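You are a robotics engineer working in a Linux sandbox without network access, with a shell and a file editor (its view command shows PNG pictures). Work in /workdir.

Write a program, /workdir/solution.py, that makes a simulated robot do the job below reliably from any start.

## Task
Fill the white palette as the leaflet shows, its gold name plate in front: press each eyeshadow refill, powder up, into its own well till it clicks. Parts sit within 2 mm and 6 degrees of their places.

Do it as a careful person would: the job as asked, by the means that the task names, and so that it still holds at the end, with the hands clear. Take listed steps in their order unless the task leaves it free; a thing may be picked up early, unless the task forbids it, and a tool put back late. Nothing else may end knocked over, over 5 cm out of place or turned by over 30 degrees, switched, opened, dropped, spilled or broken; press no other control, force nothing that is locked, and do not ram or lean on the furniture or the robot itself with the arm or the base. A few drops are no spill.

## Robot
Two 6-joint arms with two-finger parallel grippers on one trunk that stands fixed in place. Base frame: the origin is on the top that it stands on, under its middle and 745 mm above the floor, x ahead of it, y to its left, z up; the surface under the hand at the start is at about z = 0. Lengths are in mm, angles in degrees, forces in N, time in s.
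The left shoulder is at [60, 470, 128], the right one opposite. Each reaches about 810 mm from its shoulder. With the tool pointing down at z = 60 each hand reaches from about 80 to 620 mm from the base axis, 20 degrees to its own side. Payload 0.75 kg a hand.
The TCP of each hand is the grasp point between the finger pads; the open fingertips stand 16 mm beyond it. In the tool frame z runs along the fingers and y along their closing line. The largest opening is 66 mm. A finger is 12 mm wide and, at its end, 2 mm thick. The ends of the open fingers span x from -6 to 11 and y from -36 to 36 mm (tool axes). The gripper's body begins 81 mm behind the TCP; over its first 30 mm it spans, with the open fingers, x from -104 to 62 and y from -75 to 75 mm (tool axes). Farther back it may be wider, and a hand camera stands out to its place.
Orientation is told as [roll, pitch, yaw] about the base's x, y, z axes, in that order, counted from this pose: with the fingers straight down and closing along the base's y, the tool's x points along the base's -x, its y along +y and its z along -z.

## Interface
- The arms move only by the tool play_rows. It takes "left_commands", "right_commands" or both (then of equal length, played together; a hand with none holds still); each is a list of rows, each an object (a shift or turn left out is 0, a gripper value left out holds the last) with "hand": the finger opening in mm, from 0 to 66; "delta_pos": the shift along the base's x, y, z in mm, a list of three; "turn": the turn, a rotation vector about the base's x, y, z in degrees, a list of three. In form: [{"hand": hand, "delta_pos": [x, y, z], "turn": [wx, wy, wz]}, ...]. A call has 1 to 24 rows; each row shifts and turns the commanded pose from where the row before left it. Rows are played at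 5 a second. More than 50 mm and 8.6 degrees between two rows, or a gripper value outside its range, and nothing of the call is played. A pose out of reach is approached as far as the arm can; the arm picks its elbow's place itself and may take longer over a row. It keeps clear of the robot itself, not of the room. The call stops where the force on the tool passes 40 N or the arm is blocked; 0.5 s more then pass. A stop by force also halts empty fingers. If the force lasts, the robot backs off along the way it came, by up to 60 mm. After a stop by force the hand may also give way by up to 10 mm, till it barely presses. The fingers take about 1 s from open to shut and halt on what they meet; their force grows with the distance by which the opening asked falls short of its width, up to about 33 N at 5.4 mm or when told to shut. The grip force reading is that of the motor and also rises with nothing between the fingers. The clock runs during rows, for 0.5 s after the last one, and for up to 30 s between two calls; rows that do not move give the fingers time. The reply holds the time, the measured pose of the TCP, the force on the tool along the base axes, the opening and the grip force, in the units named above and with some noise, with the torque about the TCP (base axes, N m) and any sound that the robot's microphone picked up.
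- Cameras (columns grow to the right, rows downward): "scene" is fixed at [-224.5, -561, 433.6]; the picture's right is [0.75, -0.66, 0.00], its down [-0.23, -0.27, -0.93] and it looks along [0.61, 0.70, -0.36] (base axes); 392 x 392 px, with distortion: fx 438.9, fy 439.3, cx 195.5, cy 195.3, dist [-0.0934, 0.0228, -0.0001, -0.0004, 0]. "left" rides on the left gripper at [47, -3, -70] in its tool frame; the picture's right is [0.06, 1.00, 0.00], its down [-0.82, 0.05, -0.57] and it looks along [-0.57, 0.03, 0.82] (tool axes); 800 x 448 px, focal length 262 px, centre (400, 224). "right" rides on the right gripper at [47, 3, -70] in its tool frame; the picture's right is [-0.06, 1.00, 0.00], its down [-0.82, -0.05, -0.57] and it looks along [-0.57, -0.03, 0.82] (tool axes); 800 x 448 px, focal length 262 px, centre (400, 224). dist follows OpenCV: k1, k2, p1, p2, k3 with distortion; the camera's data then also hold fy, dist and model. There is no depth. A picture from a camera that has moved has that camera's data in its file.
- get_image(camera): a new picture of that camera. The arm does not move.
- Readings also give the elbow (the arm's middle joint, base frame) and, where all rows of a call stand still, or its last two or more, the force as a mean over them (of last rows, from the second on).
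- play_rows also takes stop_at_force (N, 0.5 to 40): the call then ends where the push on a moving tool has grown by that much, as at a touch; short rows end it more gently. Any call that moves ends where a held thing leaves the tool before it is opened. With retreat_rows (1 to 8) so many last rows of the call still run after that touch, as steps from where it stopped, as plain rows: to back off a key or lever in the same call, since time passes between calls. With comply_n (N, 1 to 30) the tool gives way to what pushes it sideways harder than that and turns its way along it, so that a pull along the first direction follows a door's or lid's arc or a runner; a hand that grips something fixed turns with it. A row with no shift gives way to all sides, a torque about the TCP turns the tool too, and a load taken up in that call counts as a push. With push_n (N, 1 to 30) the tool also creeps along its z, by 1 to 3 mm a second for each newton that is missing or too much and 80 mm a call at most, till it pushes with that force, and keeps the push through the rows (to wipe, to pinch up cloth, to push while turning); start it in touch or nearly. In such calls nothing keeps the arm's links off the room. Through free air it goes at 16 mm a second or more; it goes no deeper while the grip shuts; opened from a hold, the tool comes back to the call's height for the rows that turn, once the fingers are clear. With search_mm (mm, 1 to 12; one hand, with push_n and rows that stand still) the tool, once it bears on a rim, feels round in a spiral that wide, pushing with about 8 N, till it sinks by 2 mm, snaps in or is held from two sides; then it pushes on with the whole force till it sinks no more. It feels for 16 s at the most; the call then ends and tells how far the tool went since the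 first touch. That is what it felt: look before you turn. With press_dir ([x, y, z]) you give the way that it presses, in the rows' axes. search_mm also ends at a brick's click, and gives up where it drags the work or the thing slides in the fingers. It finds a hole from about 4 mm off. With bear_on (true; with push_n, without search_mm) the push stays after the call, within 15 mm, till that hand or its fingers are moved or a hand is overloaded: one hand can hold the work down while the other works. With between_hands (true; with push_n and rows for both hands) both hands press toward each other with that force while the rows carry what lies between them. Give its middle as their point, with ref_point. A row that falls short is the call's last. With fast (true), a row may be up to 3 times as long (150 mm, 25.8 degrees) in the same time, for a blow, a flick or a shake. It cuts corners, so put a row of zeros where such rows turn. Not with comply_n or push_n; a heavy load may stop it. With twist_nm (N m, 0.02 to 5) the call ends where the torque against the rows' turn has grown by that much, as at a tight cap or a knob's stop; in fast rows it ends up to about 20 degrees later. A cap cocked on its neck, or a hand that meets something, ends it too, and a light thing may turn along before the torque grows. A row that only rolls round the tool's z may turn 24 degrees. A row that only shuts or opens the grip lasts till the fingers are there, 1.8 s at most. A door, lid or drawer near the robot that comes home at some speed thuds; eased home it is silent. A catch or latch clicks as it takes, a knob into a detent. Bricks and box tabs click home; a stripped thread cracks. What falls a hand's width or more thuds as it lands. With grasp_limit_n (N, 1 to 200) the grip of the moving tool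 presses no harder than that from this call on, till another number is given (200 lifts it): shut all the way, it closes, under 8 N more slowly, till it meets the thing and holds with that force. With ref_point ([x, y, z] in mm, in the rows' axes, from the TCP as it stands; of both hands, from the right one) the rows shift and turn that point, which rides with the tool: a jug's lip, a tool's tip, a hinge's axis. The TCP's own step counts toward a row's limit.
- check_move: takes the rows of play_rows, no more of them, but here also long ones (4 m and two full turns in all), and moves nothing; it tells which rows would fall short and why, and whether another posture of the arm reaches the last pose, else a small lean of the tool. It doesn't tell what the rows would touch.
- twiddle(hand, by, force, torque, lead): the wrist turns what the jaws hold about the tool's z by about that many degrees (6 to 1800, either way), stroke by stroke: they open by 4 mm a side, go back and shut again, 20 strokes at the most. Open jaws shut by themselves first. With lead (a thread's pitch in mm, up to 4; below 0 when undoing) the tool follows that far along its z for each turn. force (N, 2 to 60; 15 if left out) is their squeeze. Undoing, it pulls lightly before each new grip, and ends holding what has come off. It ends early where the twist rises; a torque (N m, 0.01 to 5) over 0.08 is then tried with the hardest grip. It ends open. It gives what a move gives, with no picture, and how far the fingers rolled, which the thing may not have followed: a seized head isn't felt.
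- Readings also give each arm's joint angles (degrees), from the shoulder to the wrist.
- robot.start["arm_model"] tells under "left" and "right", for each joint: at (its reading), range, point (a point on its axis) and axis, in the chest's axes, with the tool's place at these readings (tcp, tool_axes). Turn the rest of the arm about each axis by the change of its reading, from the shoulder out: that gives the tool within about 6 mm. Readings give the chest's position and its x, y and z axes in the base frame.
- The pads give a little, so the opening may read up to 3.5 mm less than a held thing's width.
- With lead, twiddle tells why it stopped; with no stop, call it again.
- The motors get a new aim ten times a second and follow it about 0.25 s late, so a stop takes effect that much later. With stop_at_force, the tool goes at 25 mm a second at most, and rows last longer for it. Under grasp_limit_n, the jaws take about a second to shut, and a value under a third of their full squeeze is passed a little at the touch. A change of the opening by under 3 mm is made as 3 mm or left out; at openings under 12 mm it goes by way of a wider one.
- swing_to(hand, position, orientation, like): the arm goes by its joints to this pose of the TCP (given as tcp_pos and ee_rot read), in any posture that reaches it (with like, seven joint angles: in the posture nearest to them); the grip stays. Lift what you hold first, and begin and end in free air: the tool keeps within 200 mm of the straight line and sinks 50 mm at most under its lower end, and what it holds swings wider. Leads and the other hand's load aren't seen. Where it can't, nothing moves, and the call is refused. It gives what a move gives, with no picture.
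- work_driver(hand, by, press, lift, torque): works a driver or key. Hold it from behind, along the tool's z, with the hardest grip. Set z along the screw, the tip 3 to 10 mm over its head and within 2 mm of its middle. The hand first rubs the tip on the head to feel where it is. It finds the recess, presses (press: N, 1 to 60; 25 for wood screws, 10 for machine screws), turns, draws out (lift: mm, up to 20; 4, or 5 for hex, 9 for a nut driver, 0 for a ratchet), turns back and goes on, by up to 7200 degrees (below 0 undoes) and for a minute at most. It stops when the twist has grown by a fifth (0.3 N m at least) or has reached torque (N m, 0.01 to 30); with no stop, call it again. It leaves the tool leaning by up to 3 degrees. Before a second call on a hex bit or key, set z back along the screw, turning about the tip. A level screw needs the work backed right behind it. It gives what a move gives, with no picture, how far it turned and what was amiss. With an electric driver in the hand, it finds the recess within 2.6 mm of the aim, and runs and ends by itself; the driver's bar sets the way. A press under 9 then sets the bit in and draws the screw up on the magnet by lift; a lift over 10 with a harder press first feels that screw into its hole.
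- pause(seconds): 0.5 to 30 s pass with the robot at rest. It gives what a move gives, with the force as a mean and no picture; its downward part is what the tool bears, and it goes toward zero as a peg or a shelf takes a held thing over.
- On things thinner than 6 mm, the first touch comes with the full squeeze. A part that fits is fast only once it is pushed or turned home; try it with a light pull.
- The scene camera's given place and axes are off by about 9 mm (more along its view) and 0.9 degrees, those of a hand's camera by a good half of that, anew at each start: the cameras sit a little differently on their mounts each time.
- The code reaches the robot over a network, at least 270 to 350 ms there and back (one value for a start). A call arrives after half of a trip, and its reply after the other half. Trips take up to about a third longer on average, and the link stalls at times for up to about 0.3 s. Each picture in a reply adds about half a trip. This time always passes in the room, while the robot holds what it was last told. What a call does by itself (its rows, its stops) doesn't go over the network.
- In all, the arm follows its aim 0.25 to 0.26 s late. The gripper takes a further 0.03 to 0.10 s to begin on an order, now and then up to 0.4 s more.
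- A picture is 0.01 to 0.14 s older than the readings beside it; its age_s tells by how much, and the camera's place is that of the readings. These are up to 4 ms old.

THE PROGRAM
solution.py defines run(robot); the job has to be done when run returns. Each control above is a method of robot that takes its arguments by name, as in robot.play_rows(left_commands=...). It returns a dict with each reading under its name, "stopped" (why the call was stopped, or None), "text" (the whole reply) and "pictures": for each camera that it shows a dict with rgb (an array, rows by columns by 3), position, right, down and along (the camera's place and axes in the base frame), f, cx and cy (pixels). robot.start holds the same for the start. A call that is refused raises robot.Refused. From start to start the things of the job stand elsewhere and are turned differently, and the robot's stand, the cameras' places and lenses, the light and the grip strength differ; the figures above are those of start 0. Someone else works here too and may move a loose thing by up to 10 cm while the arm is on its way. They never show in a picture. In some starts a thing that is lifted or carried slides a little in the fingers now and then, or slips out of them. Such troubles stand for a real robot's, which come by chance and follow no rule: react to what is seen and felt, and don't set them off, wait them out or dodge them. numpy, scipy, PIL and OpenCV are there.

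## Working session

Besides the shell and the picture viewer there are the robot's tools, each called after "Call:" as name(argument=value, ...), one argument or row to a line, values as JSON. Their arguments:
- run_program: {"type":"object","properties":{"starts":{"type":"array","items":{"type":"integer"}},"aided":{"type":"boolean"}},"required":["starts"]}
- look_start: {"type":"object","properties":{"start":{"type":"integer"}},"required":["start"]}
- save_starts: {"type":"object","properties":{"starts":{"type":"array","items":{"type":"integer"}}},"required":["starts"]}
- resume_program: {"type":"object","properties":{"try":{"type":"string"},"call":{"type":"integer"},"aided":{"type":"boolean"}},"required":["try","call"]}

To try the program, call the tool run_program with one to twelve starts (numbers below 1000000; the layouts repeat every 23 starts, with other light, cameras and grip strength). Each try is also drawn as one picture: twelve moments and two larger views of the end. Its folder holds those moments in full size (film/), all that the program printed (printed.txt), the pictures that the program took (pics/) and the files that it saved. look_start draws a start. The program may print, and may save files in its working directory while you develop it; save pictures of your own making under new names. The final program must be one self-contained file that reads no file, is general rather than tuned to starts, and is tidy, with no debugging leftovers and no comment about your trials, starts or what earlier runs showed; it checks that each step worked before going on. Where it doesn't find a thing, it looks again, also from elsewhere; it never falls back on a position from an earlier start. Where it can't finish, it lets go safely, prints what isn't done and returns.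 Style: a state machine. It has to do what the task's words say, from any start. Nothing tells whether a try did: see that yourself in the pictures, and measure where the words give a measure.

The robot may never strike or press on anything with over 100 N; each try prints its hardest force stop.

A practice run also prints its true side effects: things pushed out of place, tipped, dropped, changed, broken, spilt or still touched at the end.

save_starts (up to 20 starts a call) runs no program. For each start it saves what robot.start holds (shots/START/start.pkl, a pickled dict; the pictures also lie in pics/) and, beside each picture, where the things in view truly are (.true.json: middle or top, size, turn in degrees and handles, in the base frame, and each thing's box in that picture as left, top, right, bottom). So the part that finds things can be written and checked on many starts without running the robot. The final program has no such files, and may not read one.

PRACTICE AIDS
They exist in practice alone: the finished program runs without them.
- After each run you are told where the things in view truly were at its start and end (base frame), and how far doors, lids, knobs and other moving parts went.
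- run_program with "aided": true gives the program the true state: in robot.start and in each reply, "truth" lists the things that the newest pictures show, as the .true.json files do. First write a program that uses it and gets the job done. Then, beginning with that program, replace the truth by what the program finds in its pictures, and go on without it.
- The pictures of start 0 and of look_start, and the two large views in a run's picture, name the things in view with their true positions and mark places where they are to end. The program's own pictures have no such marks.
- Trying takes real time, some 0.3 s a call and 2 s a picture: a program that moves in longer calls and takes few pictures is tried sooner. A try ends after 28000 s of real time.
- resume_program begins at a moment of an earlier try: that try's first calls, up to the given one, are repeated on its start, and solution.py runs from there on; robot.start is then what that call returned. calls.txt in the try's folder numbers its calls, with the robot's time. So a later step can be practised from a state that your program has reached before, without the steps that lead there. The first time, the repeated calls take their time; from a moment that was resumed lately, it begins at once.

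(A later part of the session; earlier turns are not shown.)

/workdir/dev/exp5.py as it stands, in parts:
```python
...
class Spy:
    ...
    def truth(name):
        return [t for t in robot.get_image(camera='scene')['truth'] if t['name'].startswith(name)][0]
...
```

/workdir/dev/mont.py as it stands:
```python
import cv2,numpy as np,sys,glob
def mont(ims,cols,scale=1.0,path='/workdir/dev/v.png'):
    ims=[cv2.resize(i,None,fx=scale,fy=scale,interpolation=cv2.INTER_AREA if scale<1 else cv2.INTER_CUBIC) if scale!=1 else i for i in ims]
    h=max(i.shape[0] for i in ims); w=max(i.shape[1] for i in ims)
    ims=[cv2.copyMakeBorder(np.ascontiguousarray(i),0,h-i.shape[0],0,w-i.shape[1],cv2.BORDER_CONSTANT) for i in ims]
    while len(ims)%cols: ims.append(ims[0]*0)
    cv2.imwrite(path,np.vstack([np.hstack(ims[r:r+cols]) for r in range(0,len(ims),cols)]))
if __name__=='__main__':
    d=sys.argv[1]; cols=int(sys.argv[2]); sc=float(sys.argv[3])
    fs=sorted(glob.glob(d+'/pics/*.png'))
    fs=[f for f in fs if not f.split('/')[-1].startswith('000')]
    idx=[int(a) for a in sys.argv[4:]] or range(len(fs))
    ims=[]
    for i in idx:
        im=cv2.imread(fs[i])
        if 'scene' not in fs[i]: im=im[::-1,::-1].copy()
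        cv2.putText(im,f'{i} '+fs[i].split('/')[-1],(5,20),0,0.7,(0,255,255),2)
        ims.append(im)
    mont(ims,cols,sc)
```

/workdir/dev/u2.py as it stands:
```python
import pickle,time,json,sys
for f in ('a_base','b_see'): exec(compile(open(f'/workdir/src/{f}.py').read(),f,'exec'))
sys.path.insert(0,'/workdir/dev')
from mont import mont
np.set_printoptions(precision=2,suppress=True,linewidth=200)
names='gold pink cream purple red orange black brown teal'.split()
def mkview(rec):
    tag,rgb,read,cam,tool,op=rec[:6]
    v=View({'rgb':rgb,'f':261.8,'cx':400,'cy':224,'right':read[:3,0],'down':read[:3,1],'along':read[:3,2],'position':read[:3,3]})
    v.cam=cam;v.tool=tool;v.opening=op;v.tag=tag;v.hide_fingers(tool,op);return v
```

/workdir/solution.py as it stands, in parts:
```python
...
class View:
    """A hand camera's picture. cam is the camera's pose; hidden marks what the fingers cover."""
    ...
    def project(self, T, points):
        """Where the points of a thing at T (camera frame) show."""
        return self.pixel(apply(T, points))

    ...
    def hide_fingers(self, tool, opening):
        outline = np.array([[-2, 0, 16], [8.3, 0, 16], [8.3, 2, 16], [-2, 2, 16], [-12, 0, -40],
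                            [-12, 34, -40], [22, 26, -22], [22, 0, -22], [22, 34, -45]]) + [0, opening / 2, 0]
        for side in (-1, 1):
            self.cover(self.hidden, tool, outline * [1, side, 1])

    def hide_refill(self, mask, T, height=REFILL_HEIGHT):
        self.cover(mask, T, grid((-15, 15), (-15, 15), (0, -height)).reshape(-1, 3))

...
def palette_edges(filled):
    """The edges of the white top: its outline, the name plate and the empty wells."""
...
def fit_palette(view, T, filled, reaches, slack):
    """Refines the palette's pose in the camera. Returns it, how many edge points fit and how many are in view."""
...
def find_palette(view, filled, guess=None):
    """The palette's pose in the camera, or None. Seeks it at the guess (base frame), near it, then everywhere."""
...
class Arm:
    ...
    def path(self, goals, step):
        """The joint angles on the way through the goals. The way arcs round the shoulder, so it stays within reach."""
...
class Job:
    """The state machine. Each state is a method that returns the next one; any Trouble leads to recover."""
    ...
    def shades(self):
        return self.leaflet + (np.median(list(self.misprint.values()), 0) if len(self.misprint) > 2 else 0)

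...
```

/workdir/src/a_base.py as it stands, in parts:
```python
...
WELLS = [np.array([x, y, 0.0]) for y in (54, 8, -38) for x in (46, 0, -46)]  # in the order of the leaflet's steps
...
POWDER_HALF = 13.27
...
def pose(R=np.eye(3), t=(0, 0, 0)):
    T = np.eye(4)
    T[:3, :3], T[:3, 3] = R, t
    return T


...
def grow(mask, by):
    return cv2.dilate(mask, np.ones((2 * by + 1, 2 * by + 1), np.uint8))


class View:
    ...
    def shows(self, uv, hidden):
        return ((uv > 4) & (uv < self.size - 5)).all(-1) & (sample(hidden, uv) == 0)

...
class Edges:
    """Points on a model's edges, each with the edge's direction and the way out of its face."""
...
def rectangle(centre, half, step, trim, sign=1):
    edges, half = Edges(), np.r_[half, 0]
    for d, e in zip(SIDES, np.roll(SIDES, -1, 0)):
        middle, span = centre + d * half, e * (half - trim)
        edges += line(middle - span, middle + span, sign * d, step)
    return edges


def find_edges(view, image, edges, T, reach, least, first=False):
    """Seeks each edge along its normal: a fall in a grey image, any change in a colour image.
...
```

Call:
run_program(
  starts=[8,2],
  aided=true,
)

```text
start 8: the program ran to its end; ended at 505 s after 248 calls; force stops 0; side effects: refill palette is still touched; picture: runs/020_start8/film.png
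truly, at the start (base frame, mm): white refill palette middle [297.0, 60.0, 17.0], turned -90.0 degrees; cream eyeshadow refill middle [365.0, -165.0, 16.0], turned -90.0 degrees; pink eyeshadow refill middle [245.0, 215.0, 16.0], turned -90.0 degrees; gold eyeshadow refill middle [245.0, -95.0, 16.0], turned -90.0 degrees; orange eyeshadow refill middle [365.0, 285.0, 16.0], turned -90.0 degrees; red eyeshadow refill middle [365.0, 215.0, 16.0], turned -90.0 degrees; purple eyeshadow refill middle [245.0, -165.0, 16.0], turned -90.0 degrees; teal eyeshadow refill middle [245.0, 285.0, 16.0], turned -90.0 degrees; brown eyeshadow refill middle [368.0, -84.0, 16.0], turned 178.0 degrees; black eyeshadow refill middle [305.0, 250.0, 16.0], turned -90.0 degrees; grey work board middle [325.0, 60.0, 5.0], turned -90.0 degrees; palette leaflet middle [592.0, 60.0, 133.0], turned -90.0 degrees
truly, at the end (base frame, mm): white refill palette middle [314.0, 59.0, 17.0], turned -91.0 degrees; cream eyeshadow refill middle [368.0, 104.0, 25.0], turned -91.0 degrees; pink eyeshadow refill middle [368.0, 58.0, 25.0], turned -90.0 degrees; gold eyeshadow refill middle [367.0, 12.0, 25.0], turned -91.0 degrees; orange eyeshadow refill middle [322.0, 105.0, 25.0], turned 179.0 degrees; red eyeshadow refill middle [322.0, 59.0, 25.0], turned -180.0 degrees; purple eyeshadow refill middle [321.0, 13.0, 25.0], turned -91.0 degrees; teal eyeshadow refill middle [245.0, 285.0, 15.0], turned -90.0 degrees; brown eyeshadow refill middle [276.0, 60.0, 26.0], turned 178.0 degrees; black eyeshadow refill middle [275.0, 14.0, 25.0], turned 179.0 degrees; grey work board middle [325.0, 60.0, 4.0], turned -90.0 degrees; palette leaflet middle [592.0, 60.0, 133.0], turned -90.0 degrees
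set_down: a move was refused: row 22 steps farther than a row can; nothing moved
take_refill: the refill is not where it was
insert: the right arm cannot reach [280.  58.  66.]
recover: the right arm cannot reach [280.  58.  76.]
recover: the right arm cannot reach [280.  58.  76.]
recover: the right arm cannot reach [280.  58.  76.]
recover: the right arm cannot reach [280.  58.  76.]
recover: the right arm cannot reach [280.  58.  76.]
recover: the right arm cannot reach [280.  58.  76.]
recover: the right arm cannot reach [280.  58.  76.]
recover: the right arm cannot reach [280.  58.  76.]
recover: the right arm cannot reach [280.  58.  76.]
recover: the right arm cannot reach [280.  58.  76.]
recover: the right arm cannot reach [280.  58.  76.]
recover: the right arm cannot reach [280.  58.  76.]
recover: the right arm cannot reach [280.  58.  76.]
recover: the right arm cannot reach [280.  58.  76.]
recover: the right arm cannot reach [280.  58.  76.]
recover: the right arm cannot reach [280.  58.  76.]
recover: the right arm cannot reach [280.  58.  76.]
recover: the right arm cannot reach [280.  58.  76.]
recover: the right arm cannot reach [280.  58.  76.]
recover: the right arm cannot reach [280.  58.  76.]
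recover: the right arm cannot reach [280.  58.  76.]
recover: the right arm cannot reach [280.  58.  76.]
recover: the right arm cannot reach [280.  58.  76.]
recover: the right arm cannot reach [280.  58.  76.]
recover: the right arm cannot reach [280.  58.  76.]
recover: the right arm cannot reach [280.  58.  76.]
recover: the right arm cannot reach [280.  58.  76.]
recover: the right arm cannot reach [280.  58.  76.]
recover: the right arm cannot reach [280.  58.  76.]
recover: the right arm cannot reach [280.  58.  76.]
recover: the right arm cannot reach [280.  58.  76.]
recover: the right arm cannot reach [280.  58.  76.]
recover: the right arm cannot reach [280.  58.  76.]
recover: the right arm cannot reach [280.  58.  76.]
recover: the right arm cannot reach [280.  58.  76.]
recover: the right arm cannot reach [280.  58.  76.]
recover: the right arm cannot reach [280.  58.  76.]
recover: the right arm cannot reach [280.  58.  76.]
finish: the right arm cannot reach [280.  58.  76.]
finish: the right arm cannot reach [280.  58.  76.]
Not done: well 8, it was not reached.
Not done: well 9, it was not reached.
calls 247 t 505 cpu 68

start 2: the program ran to its end; ended at 491 s after 257 calls; force stops 0; side effects: none; picture: runs/020_start2/film.png
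truly, at the start (base frame, mm): white refill palette middle [297.0, -90.0, 17.0], turned -90.0 degrees; cream eyeshadow refill middle [365.0, -315.0, 16.0], turned -90.0 degrees; pink eyeshadow refill middle [228.0, 68.0, 16.0], turned 82.0 degrees; gold eyeshadow refill middle [245.0, -245.0, 16.0], turned -90.0 degrees; orange eyeshadow refill middle [365.0, 135.0, 16.0], turned -90.0 degrees; red eyeshadow refill middle [365.0, 65.0, 16.0], turned -90.0 degrees; purple eyeshadow refill middle [245.0, -315.0, 16.0], turned -90.0 degrees; teal eyeshadow refill middle [245.0, 135.0, 16.0], turned -90.0 degrees; brown eyeshadow refill middle [365.0, -245.0, 16.0], turned -90.0 degrees; black eyeshadow refill middle [305.0, 100.0, 16.0], turned -90.0 degrees; grey work board middle [325.0, -90.0, 5.0], turned -90.0 degrees; palette leaflet middle [592.0, -90.0, 133.0], turned -90.0 degrees
truly, at the end (base frame, mm): white refill palette middle [316.0, -81.0, 17.0], turned -88.0 degrees; cream eyeshadow refill middle [368.0, -33.0, 25.0], turned 2.0 degrees; pink eyeshadow refill middle [370.0, -79.0, 25.0], turned 92.0 degrees; gold eyeshadow refill middle [372.0, -125.0, 25.0], turned -87.0 degrees; orange eyeshadow refill middle [322.0, -35.0, 25.0], turned -178.0 degrees; red eyeshadow refill middle [324.0, -81.0, 25.0], turned -88.0 degrees; purple eyeshadow refill middle [326.0, -127.0, 25.0], turned 1.0 degrees; teal eyeshadow refill middle [276.0, -36.0, 25.0], turned -87.0 degrees; brown eyeshadow refill middle [278.0, -82.0, 25.0], turned 2.0 degrees; black eyeshadow refill middle [280.0, -128.0, 25.0], turned -89.0 degrees; grey work board middle [325.0, -90.0, 5.0], turned -90.0 degrees
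All refills have clicked into their wells.
calls 257 t 491 cpu 56
```

```bash
cd /workdir; cut -c1-210 runs/020_start8/trace.txt | grep -v 'cannot reach \[280.  58.  76\|recover' | sed 's/np.float64//g; s/array//g' | sed -n '1,400p' | awk 'NR<20 || (NR>38 && NR<75) || NR>125'
```

```text
[0 0s] begin  right
     pal 0 False true ([297.0, 60.0, 17.0], -90.0)
     stock {} true None
     pal 0 False true ([297.0, 60.0, 17.0], -90.0)
     stock {} true None
[0 0s] survey  left
     pal 3 (([297.6,  62.2]), (-94.2), ([-2. ,  0.2]), (-0.5)) true ([297.0, 60.0, 17.0], -90.0)
     stock {'gold': (235, -87), 'teal': (263, 292), 'red': (378, 212), 'pink': (257, 221)} true None
     pal 6 (([302.7,  52.2]), (-93.0), ([-0.8, -3.5]), (0.2)) true ([297.0, 60.0, 17.0], -90.0)
     stock {'gold': (243, -100), 'teal': (263, 292), 'red': (378, 212), 'pink': (257, 221), 'purple': (239, -170), 'brown': (366, -95), 'cream': (361, -177)} true None
     pal 9 (([290.6,  61. ]), (-94.2), ([-2. , -0.4]), (-0.3)) true ([297.0, 60.0, 17.0], -90.0)
     stock {'gold': (243, -100), 'teal': (256, 289), 'red': (371, 210), 'pink': (251, 219), 'purple': (239, -170), 'brown': (366, -95), 'cream': (361, -177), 'orange': (377, 280), 'black': (314, 250)} true None
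[9 27s] locate gold left
     plan ('right', 87, 12, 44, '')
     pal 12 (([308.4,  52.4]), (-93.9), ([-1. , -3.8]), (-0.8)) true ([297.0, 60.0, 17.0], -90.0)
     stock {'teal': (256, 289), 'red': (371, 210), 'pink': (267, 211), 'purple': (239, -170), 'brown': (370, -96), 'cream': (361, -177), 'orange': (377, 280), 'black': (324, 209), 'gold': (246, -98)} true ([245
     plan ('right', 86, 12, 44, '')
[12 37s] take_refill gold right
[19 48s] carry gold right
     hold False [ -2.2   0.1   2.7  -0.1 -16.4   0.1] at [ -7.5 -24.9  35.6] [-9.3 -5.4  1.1] z [19.  21.8 23.9] 28.9
[45 95s] set_down pink left
     pal 47 False true ([299.0, 62.0, 17.0], -89.0)
     stock {'teal': (256, 289), 'red': (371, 213), 'purple': (239, -170), 'brown': (373, -90), 'cream': (361, -177), 'orange': (377, 280), 'black': (313, 252)} true ([223.0, -45.0, 65.0], 2.0, 16)
     hold True [-1.7  0.   1.8 -0.  -0.  -0.1] at [-121.4 -113.3   44. ] [ 2.7 15.   0.2] z [26.9 28.3 34.6] 28.9
   REFUSED row 22 steps farther than a row can; nothing moved
   TROUBLE a move was refused: row 22 steps farther than a row can; nothing moved
[47 101s] set_down pink left
     pal 49 (([312.1,  62.7]), (-93.4), ([-0.1,  0.1]), (-2.7)) true ([299.0, 62.0, 17.0], -89.0)
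     stock {'teal': (256, 289), 'red': (371, 213), 'purple': (239, -170), 'brown': (373, -90), 'cream': (361, -177), 'orange': (377, 280), 'black': (313, 252)} true ([218.0, -43.0, 48.0], -89.0, 3)
     hold True [-1.7  0.   1.8 -0.  -0.  -0.1] at [ 105.4 -136.1   27.2] [-3.   2.4 -0.1] z [12.8 14.  14.3] 28.9
[53 117s] locate pink left
     plan ('left', -93, 0, 44, '')
     pal 55 False true ([299.0, 62.0, 17.0], -89.0)
     stock {'teal': (256, 289), 'red': (371, 213), 'purple': (245, -149), 'brown': (373, -90), 'cream': (361, -177), 'orange': (377, 280), 'black': (313, 252), 'pink': (237, -38)} true ([228.0, -48.0, 16.0], -8
     plan ('left', -93, 0, 44, '')
[55 119s] take_refill pink left
[62 131s] carry pink left
     pal 64 (([303. ,  71.3]), (-93.2), ([-1.1, -0.8]), (-1.0)) true ([299.0, 62.0, 17.0], -89.0)
     hold True [-5.1 -0.1  3.8  0.  -2.1  0.4] at [-1.2 -4.  56.3] [-8.5  5.5  0.3] z [39.8 42.7 44.3] 28.9
     pal 66 (([302.8,  70.9]), (-93.3), ([-1.2, -0.9]), (-1.9)) true ([299.0, 62.0, 17.0], -89.0)
     hold True [-5.1 -0.1  3.8  0.  -2.1  0.4] at [-7.5 -7.9 27. ] [-9.   8.9  0.1] z [ 9.7 14.3 14.4] 28.9
[66 136s] insert pink left
     pal 69 (([306.2,  68.8]), (-94.1), ([-1.3, -0.9]), (-1.8)) true ([301.0, 59.0, 17.0], -90.0)
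     hold True [-5.1 -0.1  3.8  0.  -2.1  0.4] at [ 3.5 -0.1  8.1] [-9.4  8.9  0.6] z [-9.3 -4.6 -4.4] 28.9
[71 146s] press pink left
     pal 73 (([306.5,  69.4]), (-94.2), ([-1.7, -0.1]), (-0.1)) true ([302.0, 59.0, 17.0], -90.0)
     lies pink True ([356.0, 60.0, 26.0], -89.0, 0)
   call 75 play_rows ['heard: snap'] None
[76 155s] locate cream left
     plan ('right', -3, 0, 44, 'relay')
     pal 79 False true ([302.0, 59.0, 17.0], -90.0)
     stock {'teal': (256, 289), 'red': (371, 213), 'purple': (245, -149), 'brown': (374, -85), 'orange': (377, 280), 'black': (313, 252), 'cream': (366, -167)} true ([365.0, -165.0, 16.0], -90.0, 0)
     plan ('right', 86, 0, 44, 'relay')
[79 163s] take_refill cream right
   TROUBLE the refill is not where it was
     hold True [-1.   0.3  0.5  0.  -0.2  0.5] at [-3.8 -6.7 29.4] [-8.9  8.8 -0.3] z [12.1 16.7 16.7] 28.9
[146 297s] insert red left
     pal 148 (([312.8,  66.3]), (-94.4), ([-1.2, -0.7]), (-1.7)) true ([308.0, 60.0, 17.0], -90.0)
     hold True [-1.   0.3  0.5  0.  -0.2  0.5] at [ 3.6  1.2 10.4] [-9.3  9.1 -0.1] z [-7.1 -2.4 -2.2] 28.9
[150 305s] press red left
     pal 152 (([312.7,  66.5]), (-94.4), ([-1.7, -0.1]), (-0.0)) true ([308.0, 60.0, 17.0], -90.0)
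     lies red True ([316.0, 60.0, 26.0], -179.0, 0)
   call 154 play_rows ['heard: snap'] None
[155 314s] locate orange left
     plan ('left', -4, 0, 44, '')
     pal 157 False true ([308.0, 60.0, 17.0], -90.0)
     stock {'teal': (256, 289), 'brown': (374, -84), 'black': (313, 252), 'orange': (366, 290)} true ([365.0, 285.0, 16.0], -90.0, 0)
     plan ('left', -5, 0, 44, '')
[157 319s] take_refill orange left
[164 331s] carry orange left
     pal 166 (([307.6,  65.3]), (-94.4), ([-1.4, -0.5]), (-2.6)) true ([308.0, 60.0, 17.0], -90.0)
     hold True [-1.5  0.4 -1.8  0.1  0.1  0.1] at [-17.   -6.8  41.9] [-10.3  10.1   0.3] z [24.  29.3 29.3] 28.9
     pal 168 (([308.4,  65.9]), (-94.3), ([-1.2, -0.4]), (-2.0)) true ([308.0, 60.0, 17.0], -90.0)
     hold True [-1.5  0.4 -1.8  0.1  0.1  0.1] at [-4.3 -6.  31.2] [-8.9  8.9 -0.3] z [13.9 18.5 18.6] 28.9
[168 338s] insert orange left
     pal 171 (([311.1,  63.6]), (-94.9), ([-1.2, -0.8]), (-1.5)) true ([310.0, 57.0, 17.0], -91.0)
     hold True [-1.5  0.4 -1.8  0.1  0.1  0.1] at [ 3.4  0.8 10.3] [-8.8  9.   0.5] z [-7.  -2.5 -2.3] 28.9
[173 349s] press orange left
     pal 175 False true ([310.0, 57.0, 17.0], -91.0)
[175 351s] survey orange left
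     pal 177 False true ([310.0, 57.0, 17.0], -91.0)
     stock {'teal': (256, 289), 'brown': (360, -82), 'black': (313, 252), 'orange': (324, 109, 29)} true ([319.0, 103.0, 26.0], 180.0, 0)
[177 355s] locate orange left
     plan ('left', 177, 24, 44, 'relay')
     pal 180 (([311.4,  62.6]), (-95.1), ([-1.6, -0.3]), (-0.2)) true ([310.0, 57.0, 17.0], -91.0)
     lies orange True ([319.0, 103.0, 26.0], 180.0, 0)
     stock {'teal': (256, 289), 'brown': (360, -82), 'black': (313, 252)} true ([319.0, 103.0, 26.0], 180.0, 0)
[180 365s] press orange left
     pal 182 False true ([310.0, 57.0, 17.0], -91.0)
[182 371s] survey orange left
     pal 185 False true ([310.0, 57.0, 17.0], -91.0)
     stock {'teal': (256, 289), 'brown': (360, -83), 'black': (320, -234), 'orange': (324, 110, 33)} true ([319.0, 103.0, 26.0], 180.0, 0)
[185 377s] locate orange left
     plan ('left', -3, 0, 44, 'relay')
     pal 187 (([310.3,  62.9]), (-94.8), ([-2.2, -0.2]), (-0.9)) true ([310.0, 57.0, 17.0], -91.0)
     lies orange True ([319.0, 103.0, 26.0], 180.0, 0)
     stock {'teal': (256, 289), 'brown': (360, -83), 'black': (320, 257)} true ([319.0, 103.0, 26.0], 180.0, 0)
[187 383s] press orange left
     pal 189 (([309.7,  62.7]), (-95.0), ([-2.2, -0.1]), (-0.4)) true ([310.0, 57.0, 17.0], -91.0)
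     lies orange True ([319.0, 103.0, 26.0], 180.0, 0)
   call 191 play_rows ['heard: snap'] None
[192 392s] locate black left
     plan ('left', -4, 0, 44, '')
     pal 194 False true ([310.0, 57.0, 17.0], -91.0)
     stock {'teal': (256, 289), 'brown': (360, -83), 'black': (307, 256)} true ([305.0, 250.0, 16.0], -90.0, 0)
     plan ('left', -4, 0, 44, '')
[194 395s] take_refill black left
[201 407s] carry black left
     pal 203 (([317.7,  58.2]), (-94.7), ([-1.2, -0.5]), (-2.0)) true ([310.0, 57.0, 17.0], -91.0)
     hold True [-1.6  0.1 -0.2  0.1 -0.2 -0.3] at [-19.3 -19.   39.1] [-10.1  11.2   0.2] z [21.  26.2 26.9] 28.9
     pal 205 (([318.5,  59.3]), (-94.7), ([-1.1, -0.4]), (-1.7)) true ([310.0, 57.0, 17.0], -91.0)
     hold True [-1.6  0.1 -0.2  0.1 -0.2 -0.3] at [-2.7 -7.8 31.2] [-9.2  9.1  0. ] z [13.8 18.5 18.6] 28.9
[205 415s] insert black left
     pal 207 (([319.8,  58.1]), (-94.3), ([-1.3, -0.5]), (-1.8)) true ([311.0, 55.0, 17.0], -90.0)
     hold True [-1.6  0.1 -0.2  0.1 -0.2 -0.3] at [ 3.3  1.1 10.5] [-9.   8.7 -0.4] z [-6.8 -2.3 -2.1] 28.9
[209 424s] press black left
     pal 211 False true ([311.0, 55.0, 17.0], -90.0)
[211 425s] survey black left
     pal 213 (([319.2,  58.8]), (-94.3), ([-1.7,  0.4]), (-0.8)) true ([311.0, 55.0, 17.0], -90.0)
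     stock {'teal': (256, 289), 'brown': (368, -86), 'black': (214, -325)} true ([273.0, 9.0, 26.0], -179.0, 0)
[213 430s] locate black left
     plan ('right', -5, 12, 44, '')
     pal 216 False true ([311.0, 55.0, 17.0], -90.0)
     stock {'teal': (256, 289), 'brown': (368, -86)} true ([273.0, 9.0, 26.0], -179.0, 0)
[216 438s] survey black right
     pal 218 False true ([311.0, 55.0, 17.0], -90.0)
     stock {'teal': (256, 289), 'brown': (388, -85)} true ([273.0, 9.0, 26.0], -179.0, 0)
     pal 220 (([331.4,  53.5]), (-93.6), ([-2.5, -3.8]), (2.1)) true ([311.0, 55.0, 17.0], -90.0)
     lies black False ([273.0, 9.0, 26.0], -179.0, 0)
     stock {'teal': (256, 289), 'brown': (388, -85)} true ([273.0, 9.0, 26.0], -179.0, 0)
     pal 223 False true ([311.0, 55.0, 17.0], -90.0)
     stock {'teal': (256, 289), 'brown': (388, -85)} true ([273.0, 9.0, 26.0], -179.0, 0)
     pal 225 (([317.5,  47.4]), (-93.1), ([-1. , -3.6]), (-0.6)) true ([311.0, 55.0, 17.0], -90.0)
     lies black True ([273.0, 9.0, 26.0], -179.0, 0)
     stock {'teal': (256, 289), 'brown': (369, -95)} true ([273.0, 9.0, 26.0], -179.0, 0)
[225 464s] press black right
     pal 227 (([314.2,  47.9]), (-93.4), ([-0.8, -3.5]), (-0.2)) true ([311.0, 55.0, 17.0], -90.0)
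     lies black True ([273.0, 9.0, 26.0], -179.0, 0)
   call 229 play_rows ['heard: snap'] None
[230 474s] locate brown right
     plan ('right', 84, 12, 44, '')
     pal 232 False true ([311.0, 55.0, 17.0], -90.0)
     stock {'teal': (256, 289), 'brown': (369, -85)} true ([368.0, -84.0, 16.0], 178.0, 0)
     plan ('right', 84, 12, 44, '')
[232 479s] take_refill brown right
[239 491s] carry brown right
     pal 241 (([313.2,  48.4]), (-92.7), ([-0.6, -3.9]), (-2.1)) true ([311.0, 55.0, 17.0], -90.0)
     hold True [-0.3 -0.6 -2.4 -0.4 -0.2 -0.6] at [-13.4  11.3  44.6] [ 8.8  9.1 -0.8] z [27.3 31.8 32.1] 28.9
     pal 243 (([313.1,  48.7]), (-92.7), ([-0.6, -3.9]), (-2.3)) true ([311.0, 55.0, 17.0], -90.0)
     hold True [-2.1 -0.  -0.7 -0.4 -5.3 -0.1] at [-3.2  7.  29.1] [ 8.9  4.1 -1. ] z [12.8 15.  17.5] 28.9
[243 496s] insert brown right
     pal 246 (([315.8,  53. ]), (-92.8), ([-0.5, -3.7]), (-1.7)) true ([313.0, 59.0, 17.0], -91.0)
     hold True [-2.1 -0.  -0.7 -0.4 -5.3 -0.1] at [ 2.6 -1.3  9.7] [9.2 8.5 0.7] z [-7.6 -3.2 -2.8] 28.9
   TROUBLE the right arm cannot reach [280.  58.  66.]
[247 505s] finish brown right
```

View /workdir/runs/020_start2/film.png

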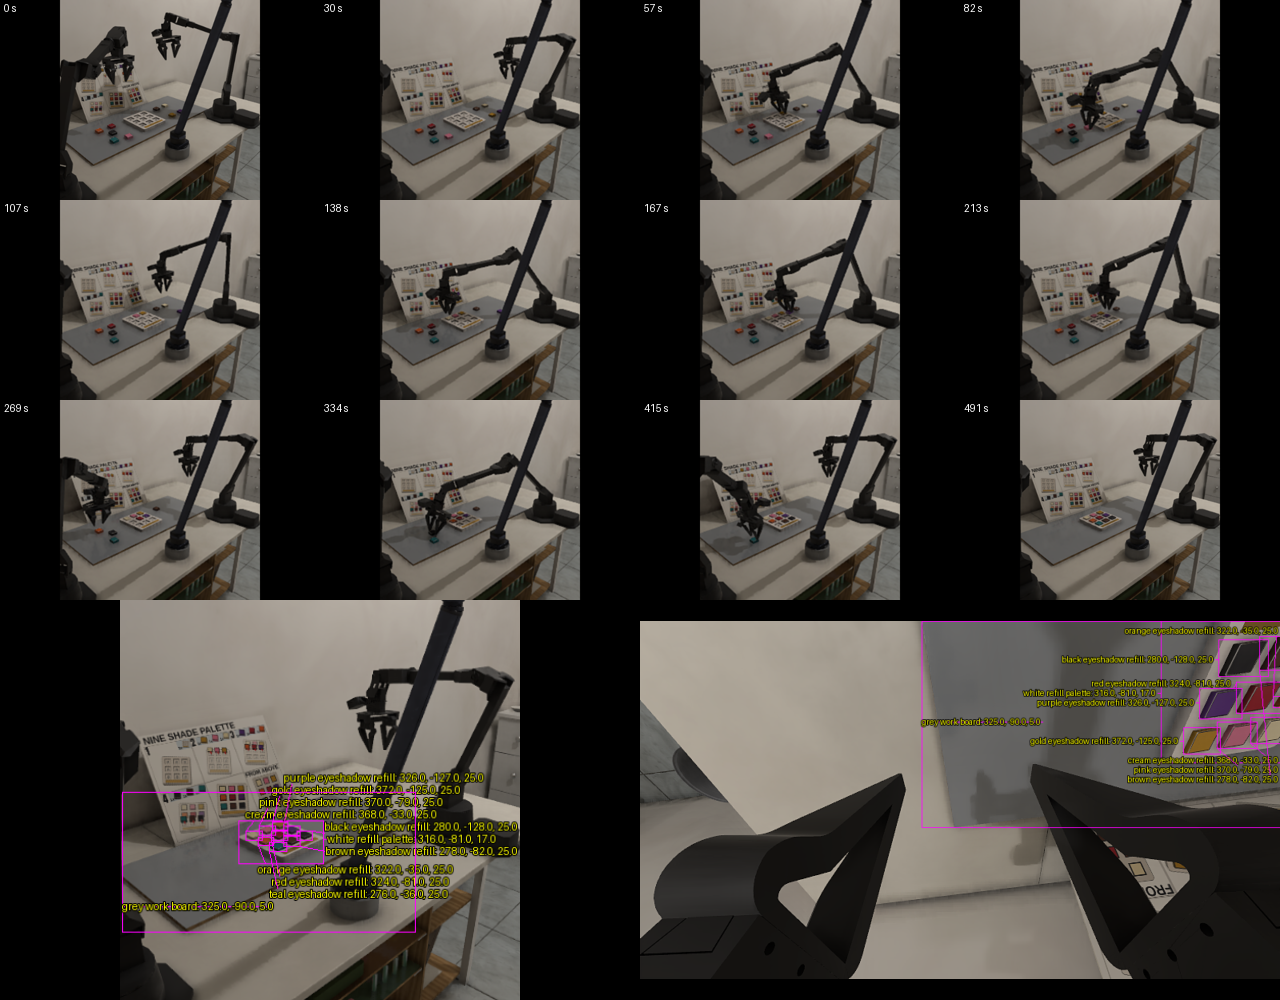

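```bash
cd /workdir/dev && cat > replay.py <<'E'
"""replay.py RUN: replays the run's own solution.py on its recorded replies and saves the state at each look -> RUN/looks.pkl"""
import sys,pickle,os,cv2,glob,copy,tempfile
d=os.path.abspath(sys.argv[1]); os.chdir(tempfile.mkdtemp())
src=open(d+'/solution.py').read().split('# ================= practice only')[0]
exec(compile(src,'sol','exec'))
reps=pickle.load(open(d+'/replies.pkl','rb'))
class R:
    start=pickle.load(open(d+'/start.pkl','rb')); n=0; truth={}
    class Refused(Exception): pass
    def play_rows(s,**k):
        rows=list(k.values())[0]
        if any(norm(r.get('delta_pos',0))>50 or norm(r.get('turn',0))>8.6 for r in rows):
            print([(round(norm(r['delta_pos'])),round(norm(r['turn']),1)) for r in rows]); raise s.Refused('x')
        n,kk,rep=reps[s.n]; s.n+=1; assert n=='play_rows'; return rep
    def get_image(s,camera):
        n,kk,rep=reps[s.n]; s.n+=1; assert n=='get_image'
        s.file=(glob.glob(d+'/pics/%03d_%s.png'%(s.n,camera)))[0]
        rep=copy.deepcopy(rep); rep['pictures'][camera]['rgb']=cv2.imread(s.file)[...,::-1]; s.truth.update({t['name']:t for t in rep.get('truth',[])}); return rep
r=R(); J=Job(r); looks=[]; old=Job.look
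def look(self):
    v=old(self)
    looks.append(dict(n=r.n,state=sys._getframe(1).f_code.co_name,file=r.file,f=v.f,centre=v.centre,cam=v.cam,tool=self.arm.tool,opening=self.arm.opening,palette=self.palette,filled=set(self.filled),held=self.held,k=self.k,truth=dict(r.truth),now=self.arm.now,shades=None if self.leaflet is None else self.shades(),lean=self.pick and self.pick.lean))
    return v
Job.look=look
try: J.run()
finally: pickle.dump(looks,open(d+'/looks.pkl','wb'))
E
(python3 replay.py ../runs/020_start8 | uniq | cut -c1-400 & python3 replay.py ../runs/020_start2; wait)
cat >> u2.py <<'E'
def load(run): return {l['n']:l for l in pickle.load(open(f'/workdir/runs/{run}/looks.pkl','rb'))}
def lv(l,hide=True):
    v=View({'rgb':cv2.imread(l['file'])[...,::-1],'f':l['f'],'cx':l['centre'][0]+.5,'cy':l['centre'][1]+.5,'right':[1,0,0],'down':[0,1,0],'along':[0,0,1],'position':[0,0,0]})
    v.cam=l['cam']; v.hide_fingers(l['tool'],l['opening']); v.fingers=v.hidden.copy()
    if hide and l['held'] is not None: v.hide_refill(v.hidden,l['tool']@l['held'])
    return v
def draw(v,T,pts,im=None,col=(0,255,0)):
    if im is None: im=v.image[...,::-1].astype(np.uint8).copy()
    for u in v.project(T,pts): cv2.circle(im,tuple(np.clip(u*4,-1e5,1e5).astype(int).tolist()),3,col,-1,cv2.LINE_AA,2)
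    return im
E
cat > t11.py <<'E'
from u2 import *
ims=[]
for run in sys.argv[1:]:
  for n,l in load(run).items():
    if l['palette'] is None or l['state']=='measure': continue
    v=lv(l); T,g,vis=fit_palette(v,inv(v.cam)@l['palette'],l['filled'],(10,7,5,3,2),[10,10,3,1,1,5])
    if g<0.85*vis or g<70:
        F=find_palette(v,l['filled'],l['palette'])
        T2,g2,vis2=(T,g,vis) if F is None else fit_palette(v,F,l['filled'],(3,2),[10,10,3,1,1,5])
        print(run,n,l['state'],l['k'],g,vis,F is not None,g2,vis2)
        if F is None and vis>50:
            im=draw(v,T,palette_edges(l['filled']).points)[::-1,::-1].copy(); cv2.putText(im,str(n),(5,20),0,.7,(0,255,255),2); ims.append(im)
mont(ims[:8],2,1)
E
python3 t11.py 020_start8 020_start2
```

```text
Traceback (most recent call last):
  File "/workdir/dev/replay.py", line 25, in <module>
    try: J.run()
         ~~~~~^^
  File "sol", line 851, in run
  File "sol", line 996, in survey
  File "/workdir/dev/replay.py", line 21, in look
    v=old(self)
  File "sol", line 898, in look
  File "sol", line 632, in look
  File "/workdir/dev/replay.py", line 17, in get_image
    s.file=(glob.glob(d+'/pics/%03d_%s.png'%(s.n,camera)))[0]
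           ~~~~~~~~~~~~~~~~~~~~~~~~~~~~~~~~~~~~~~~~~~~~~~~^^^
IndexError: list index out of range
Traceback (most recent call last):
  File "/workdir/dev/replay.py", line 25, in <module>
    try: J.run()
         ~~~~~^^
  File "sol", line 851, in run
  File "sol", line 996, in survey
  File "/workdir/dev/replay.py", line 21, in look
    v=old(self)
  File "sol", line 898, in look
  File "sol", line 632, in look
  File "/workdir/dev/replay.py", line 17, in get_image
    s.file=(glob.glob(d+'/pics/%03d_%s.png'%(s.n,camera)))[0]
           ~~~~~~~~~~~~~~~~~~~~~~~~~~~~~~~~~~~~~~~~~~~~~~~^^^
IndexError: list index out of range
Traceback (most recent call last):
  File "/workdir/dev/t11.py", line 13, in <module>
    mont(ims[:8],2,1)
    ~~~~^^^^^^^^^^^^^
  File "/workdir/dev/mont.py", line 4, in mont
    h=max(i.shape[0] for i in ims); w=max(i.shape[1] for i in ims)
ValueError: max() iterable argument is empty
```

View /workdir/dev/v.png

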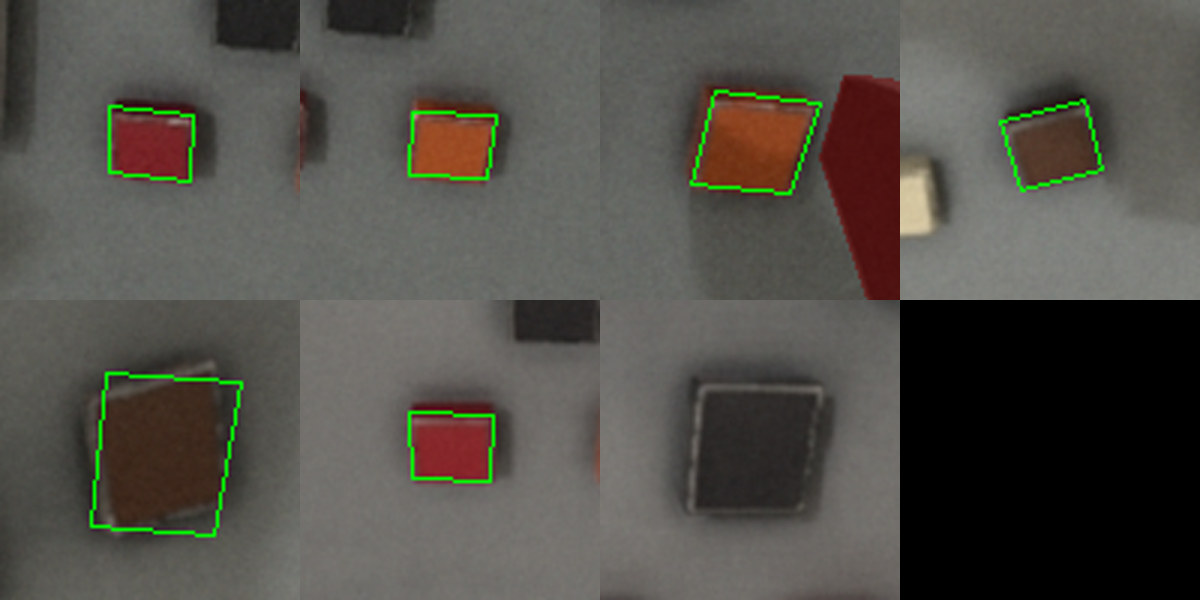

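```bash
cd /workdir/dev && ls ../runs/020_start8/pics | grep png | head -12 | xargs; ls ../runs/020_start8/pics | grep -c png; grep -c get_image ../runs/020_start8/calls.txt; grep -n get_image ../runs/020_start8/calls.txt | head -8 | xargs; sed -n 1,30p ../src/a_base.py | tail -3; wc -l ../src/*
```

```text
000_left.png 000_right.png 000_scene.png 004_left.png 008_right.png 012_left.png 016_right.png 019_right.png 024_right.png 028_right.png 031_right.png 035_right.png
84
81
3:3 10.3 s get_image 6:6 20.1 s get_image 9:9 27.7 s get_image 12:12 37.5 s get_image 14:14 40.6 s get_image 18:18 46.1 s get_image 21:21 50.8 s get_image 23:23 53.9 s get_image


# ---------------------------------------------------------------- geometry
  250 ../src/a_base.py
  275 ../src/b_see.py
  229 ../src/c_arm.py
  505 ../src/d_job.py
 1259 total
```

```bash
cd /workdir/dev && python3 - <<'E'
s=open('replay.py').read()
s=s.replace("s.file=(glob.glob(d+'/pics/%03d_%s.png'%(s.n,camera)))[0]","s.file=FILES.pop(0)")
s=s.replace("class R:","FILES=sorted(glob.glob(d+'/pics/*.png'),key=lambda f:int(os.path.basename(f).split('_')[0]))[3:]\nclass R:")
open('replay.py','w').write(s)
E
(python3 replay.py ../runs/020_start8 | uniq | cut -c1-400 & python3 replay.py ../runs/020_start2; wait); python3 t11.py 020_start8 020_start2
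```

```text
All refills have clicked into their wells.
[(23, np.float64(2.8)), (0, np.float64(4.6)), (0, np.float64(4.6)), (0, np.float64(4.6)), (11, np.float64(4.9)), (12, np.float64(4.9)), (0, np.float64(4.6)), (0, np.float64(4.6)), (0, np.float64(4.6)), (0, np.float64(4.6)), (0, np.float64(4.6)), (0, np.float64(4.6)), (0, np.float64(4.6)), (0, np.float64(4.6)), (0, np.float64(4.6)), (0, np.float64(4.5)), (0, np.float64(4.5)), (1, np.float64(4.5)), 
set_down: a move was refused: x
take_refill: the refill is not where it was
insert: the right arm cannot reach [280.  58.  66.]
recover: the right arm cannot reach [280.  58.  76.]
finish: the right arm cannot reach [280.  58.  76.]
Not done: well 8, it was not reached.
Not done: well 9, it was not reached.
020_start8 9 survey None 38 240 True 277 279
020_start8 12 locate 0 188 466 True 384 384
020_start8 21 carry 0 100 253 True 235 256
020_start8 36 locate 1 151 396 True 418 439
020_start8 45 carry 1 123 286 True 286 288
020_start8 47 set_down 1 26 218 False 26 218
020_start8 49 set_down 1 2 73 True 91 92
020_start8 55 locate 1 69 74 False 69 74
020_start8 64 carry 1 39 303 True 293 295
020_start8 79 locate 2 19 23 False 19 23
020_start8 84 survey 2 24 75 False 24 75
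020_start8 89 locate 2 0 0 False 0 0
020_start8 98 carry 2 44 265 True 289 294
020_start8 112 locate 3 127 468 True 432 433
020_start8 121 carry 3 77 211 True 188 209
020_start8 125 insert 3 150 233 True 204 225
020_start8 135 locate 4 36 111 True 86 95
020_start8 144 carry 4 104 241 True 231 249
020_start8 152 press 4 178 212 True 178 212
020_start8 157 locate 5 32 77 False 32 77
020_start8 168 carry 5 140 175 True 138 174
020_start8 171 insert 5 144 176 True 144 176
020_start8 177 survey 5 275 385 False 275 385
020_start8 180 locate 5 262 316 True 262 316
020_start8 185 survey 5 280 389 False 280 389
020_start8 187 locate 5 189 230 True 189 230
020_start8 194 locate 6 68 115 False 68 115
020_start8 203 carry 6 50 181 True 137 179
020_start8 205 carry 6 146 172 True 146 172
020_start8 211 press 6 123 168 False 123 168
020_start8 213 survey 6 234 288 True 235 288
020_start8 216 locate 6 6 9 False 6 9
020_start8 218 survey 6 41 321 False 41 321
020_start8 220 survey 6 44 174 True 126 126
020_start8 223 survey 6 0 0 False 0 0
020_start8 225 survey 6 48 222 True 248 259
020_start8 227 press 6 115 275 True 257 280
020_start8 232 locate 7 107 148 False 107 148
020_start8 243 carry 7 159 193 True 160 192
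020_start2 8 survey None 63 336 True 361 362
020_start2 24 insert 0 228 276 True 228 276
020_start2 33 locate 1 0 6 False 0 6
020_start2 55 locate 2 43 88 True 93 104
020_start2 89 carry 3 153 234 True 206 228
020_start2 91 insert 3 176 243 False 176 243
020_start2 94 carry 3 155 202 True 154 202
020_start2 96 carry 3 143 232 False 143 232
020_start2 105 insert 3 187 241 True 187 241
020_start2 109 press 3 197 239 True 197 239
020_start2 114 locate 4 0 0 False 0 0
020_start2 139 locate 5 141 176 True 141 176
020_start2 148 carry 5 97 164 True 139 153
020_start2 156 press 5 150 184 True 150 184
020_start2 159 survey 5 283 387 False 283 387
020_start2 162 locate 5 149 307 True 274 323
020_start2 169 locate 6 0 0 False 0 0
020_start2 180 carry 6 168 203 True 168 203
020_start2 186 press 6 107 204 True 170 199
020_start2 191 locate 7 67 112 True 99 124
020_start2 200 carry 7 100 240 True 212 225
020_start2 204 insert 7 189 236 True 190 236
020_start2 223 carry 8 100 163 True 171 172
020_start2 228 insert 8 101 175 False 101 175
020_start2 235 insert 8 102 170 True 127 161
020_start2 239 press 8 131 165 True 131 165
020_start2 241 survey 8 283 335 True 283 335
020_start2 243 press 8 146 172 True 146 172
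020_start2 248 press 8 143 171 True 143 171
020_start2 254 inspect None 174 357 True 304 347
```

View /workdir/dev/v.png

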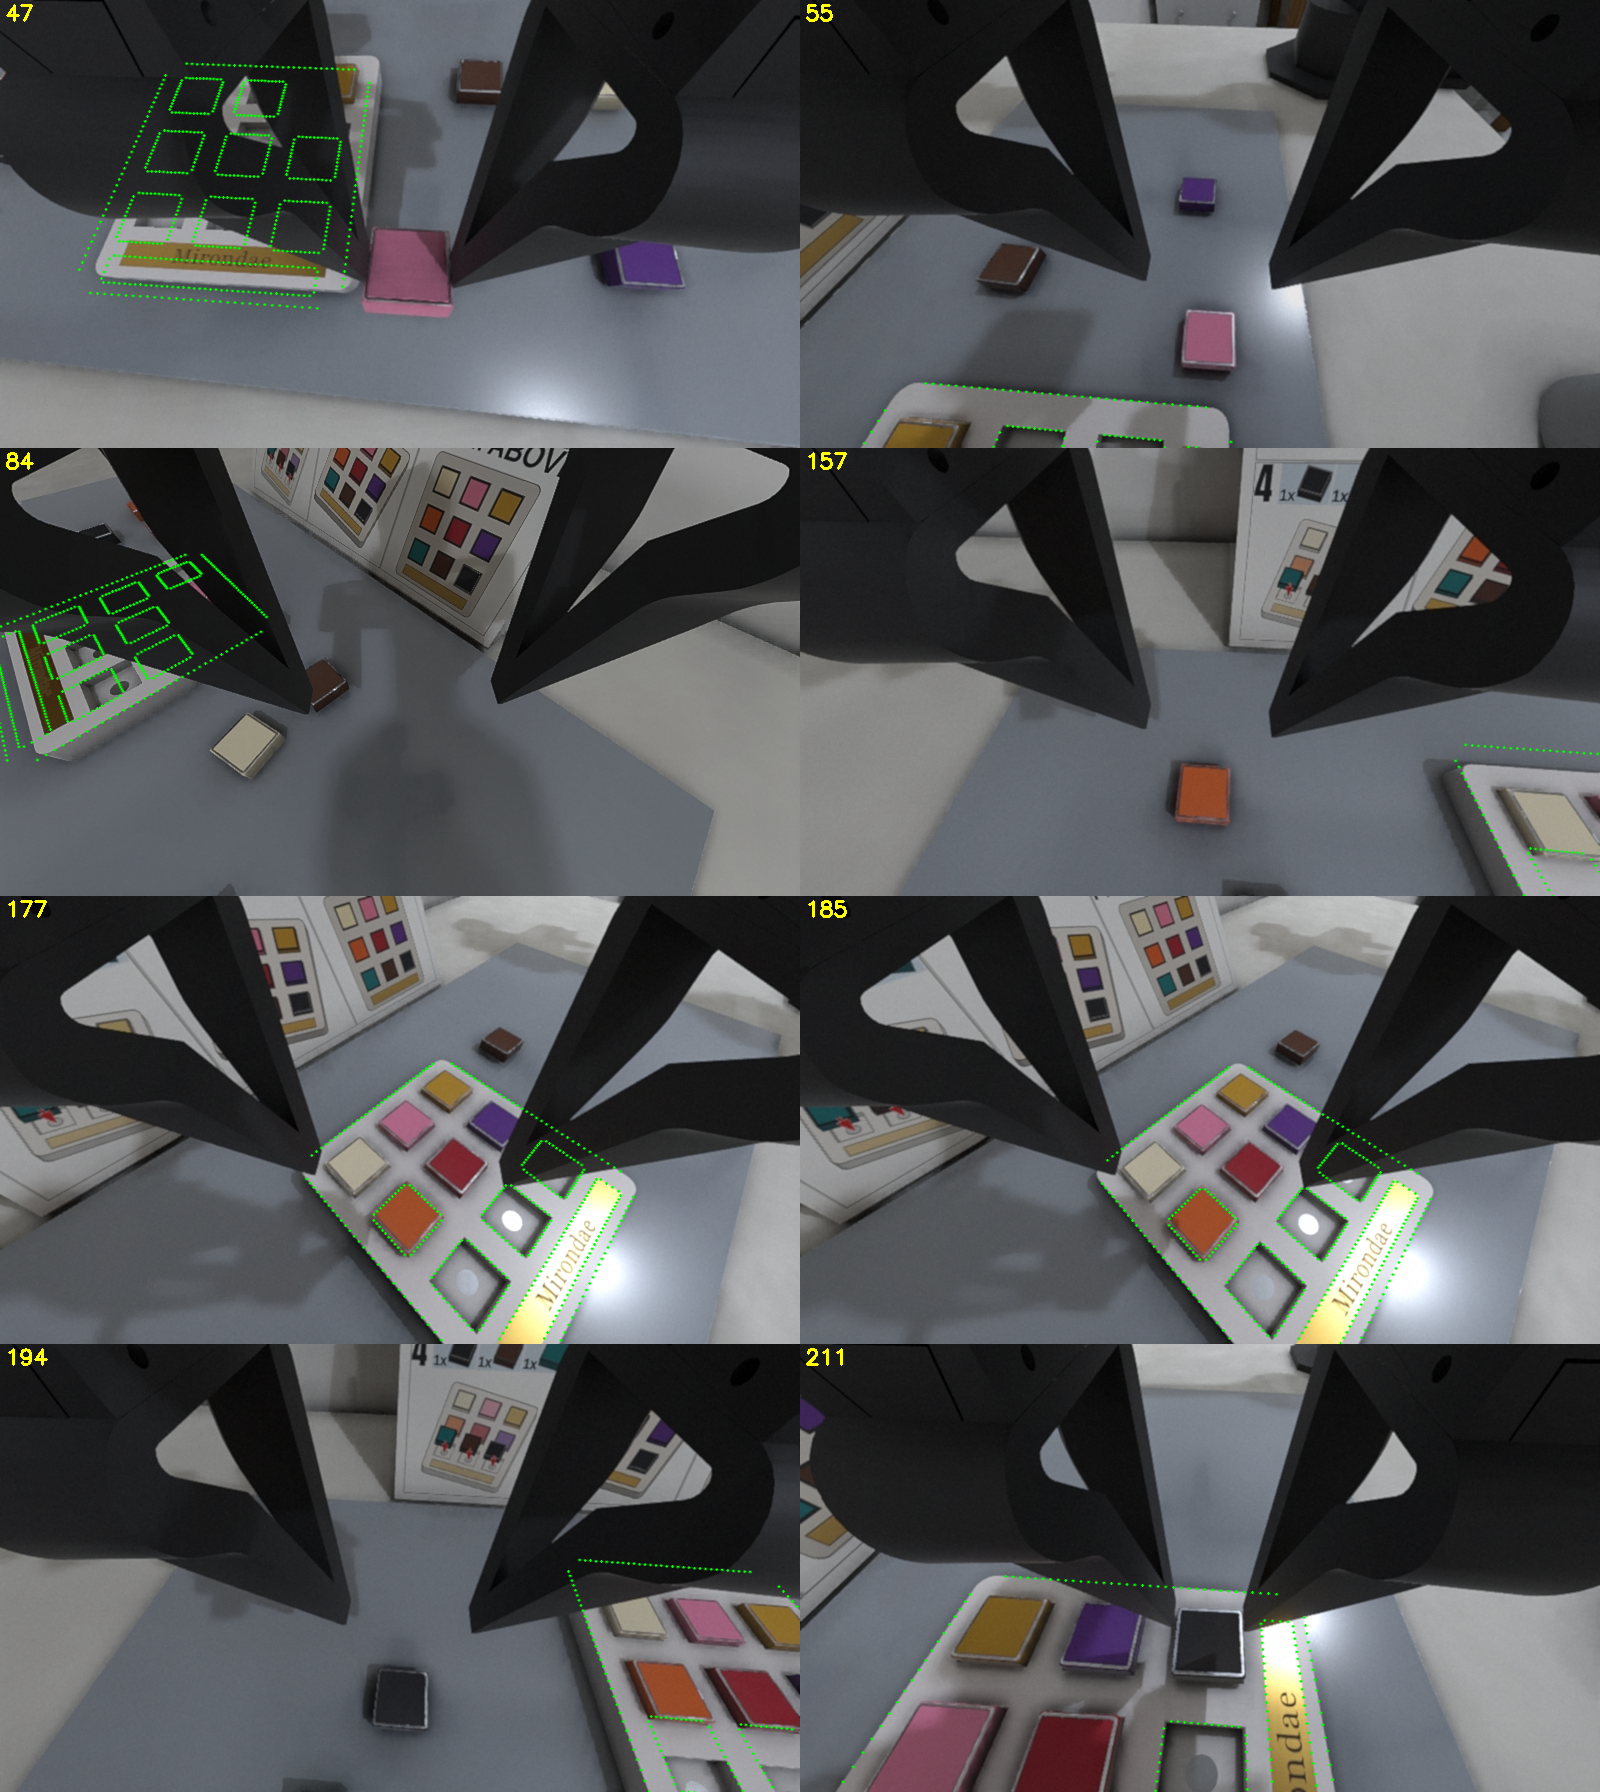

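```bash
cd /workdir/dev && cat >> u2.py <<'E'
def palette_detail(v,T,filled):
    edges=palette_edges(filled); powders=sum((rectangle(WELLS[k]+[0,0,6],(POWDER_HALF,)*2,5,3) for k in filled),Edges())
    hidden=v.hidden.copy()
    for k in filled: v.hide_refill(hidden,T@pose(t=WELLS[k]+[0,0,7]),7)
    im=v.image[...,::-1].astype(np.uint8).copy(); im[v.hidden>0]+=np.array([0,0,50],np.uint8)
    for e,img,least,first,h in ((edges,v.image.min(2),1.5,False,hidden),(powders,v.soft,0.12,True,v.hidden)):
        if not len(e): continue
        seen,n,ok=find_edges(v,img,e,T,2,least,first); uv=v.project(T,e.points); vis=v.shows(uv,grow(h,4)); good=ok&(abs(((uv-seen)*n).sum(1))<0.8)
        draw(v,T,e.points[vis&good],im); draw(v,T,e.points[vis&~good],im,(0,0,255))
    return im
E
cat > t12.py <<'E'
from u2 import *
ims=[]
for run,ns in (('020_start8',(47,168,205,232)),('020_start2',(91,96,228,239))):
  L=load(run)
  for n in ns:
    l=L[n]; v=lv(l); T,g,vis=fit_palette(v,inv(v.cam)@l['palette'],l['filled'],(10,7,5,3,2),[10,10,3,1,1,5])
    im=palette_detail(v,T,l['filled'])[::-1,::-1].copy(); cv2.putText(im,str(n),(5,20),0,.7,(0,255,255),2); ims.append(im)
mont(ims[:8],2,1)
E
python3 t12.py
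```

```text
(no output)
```

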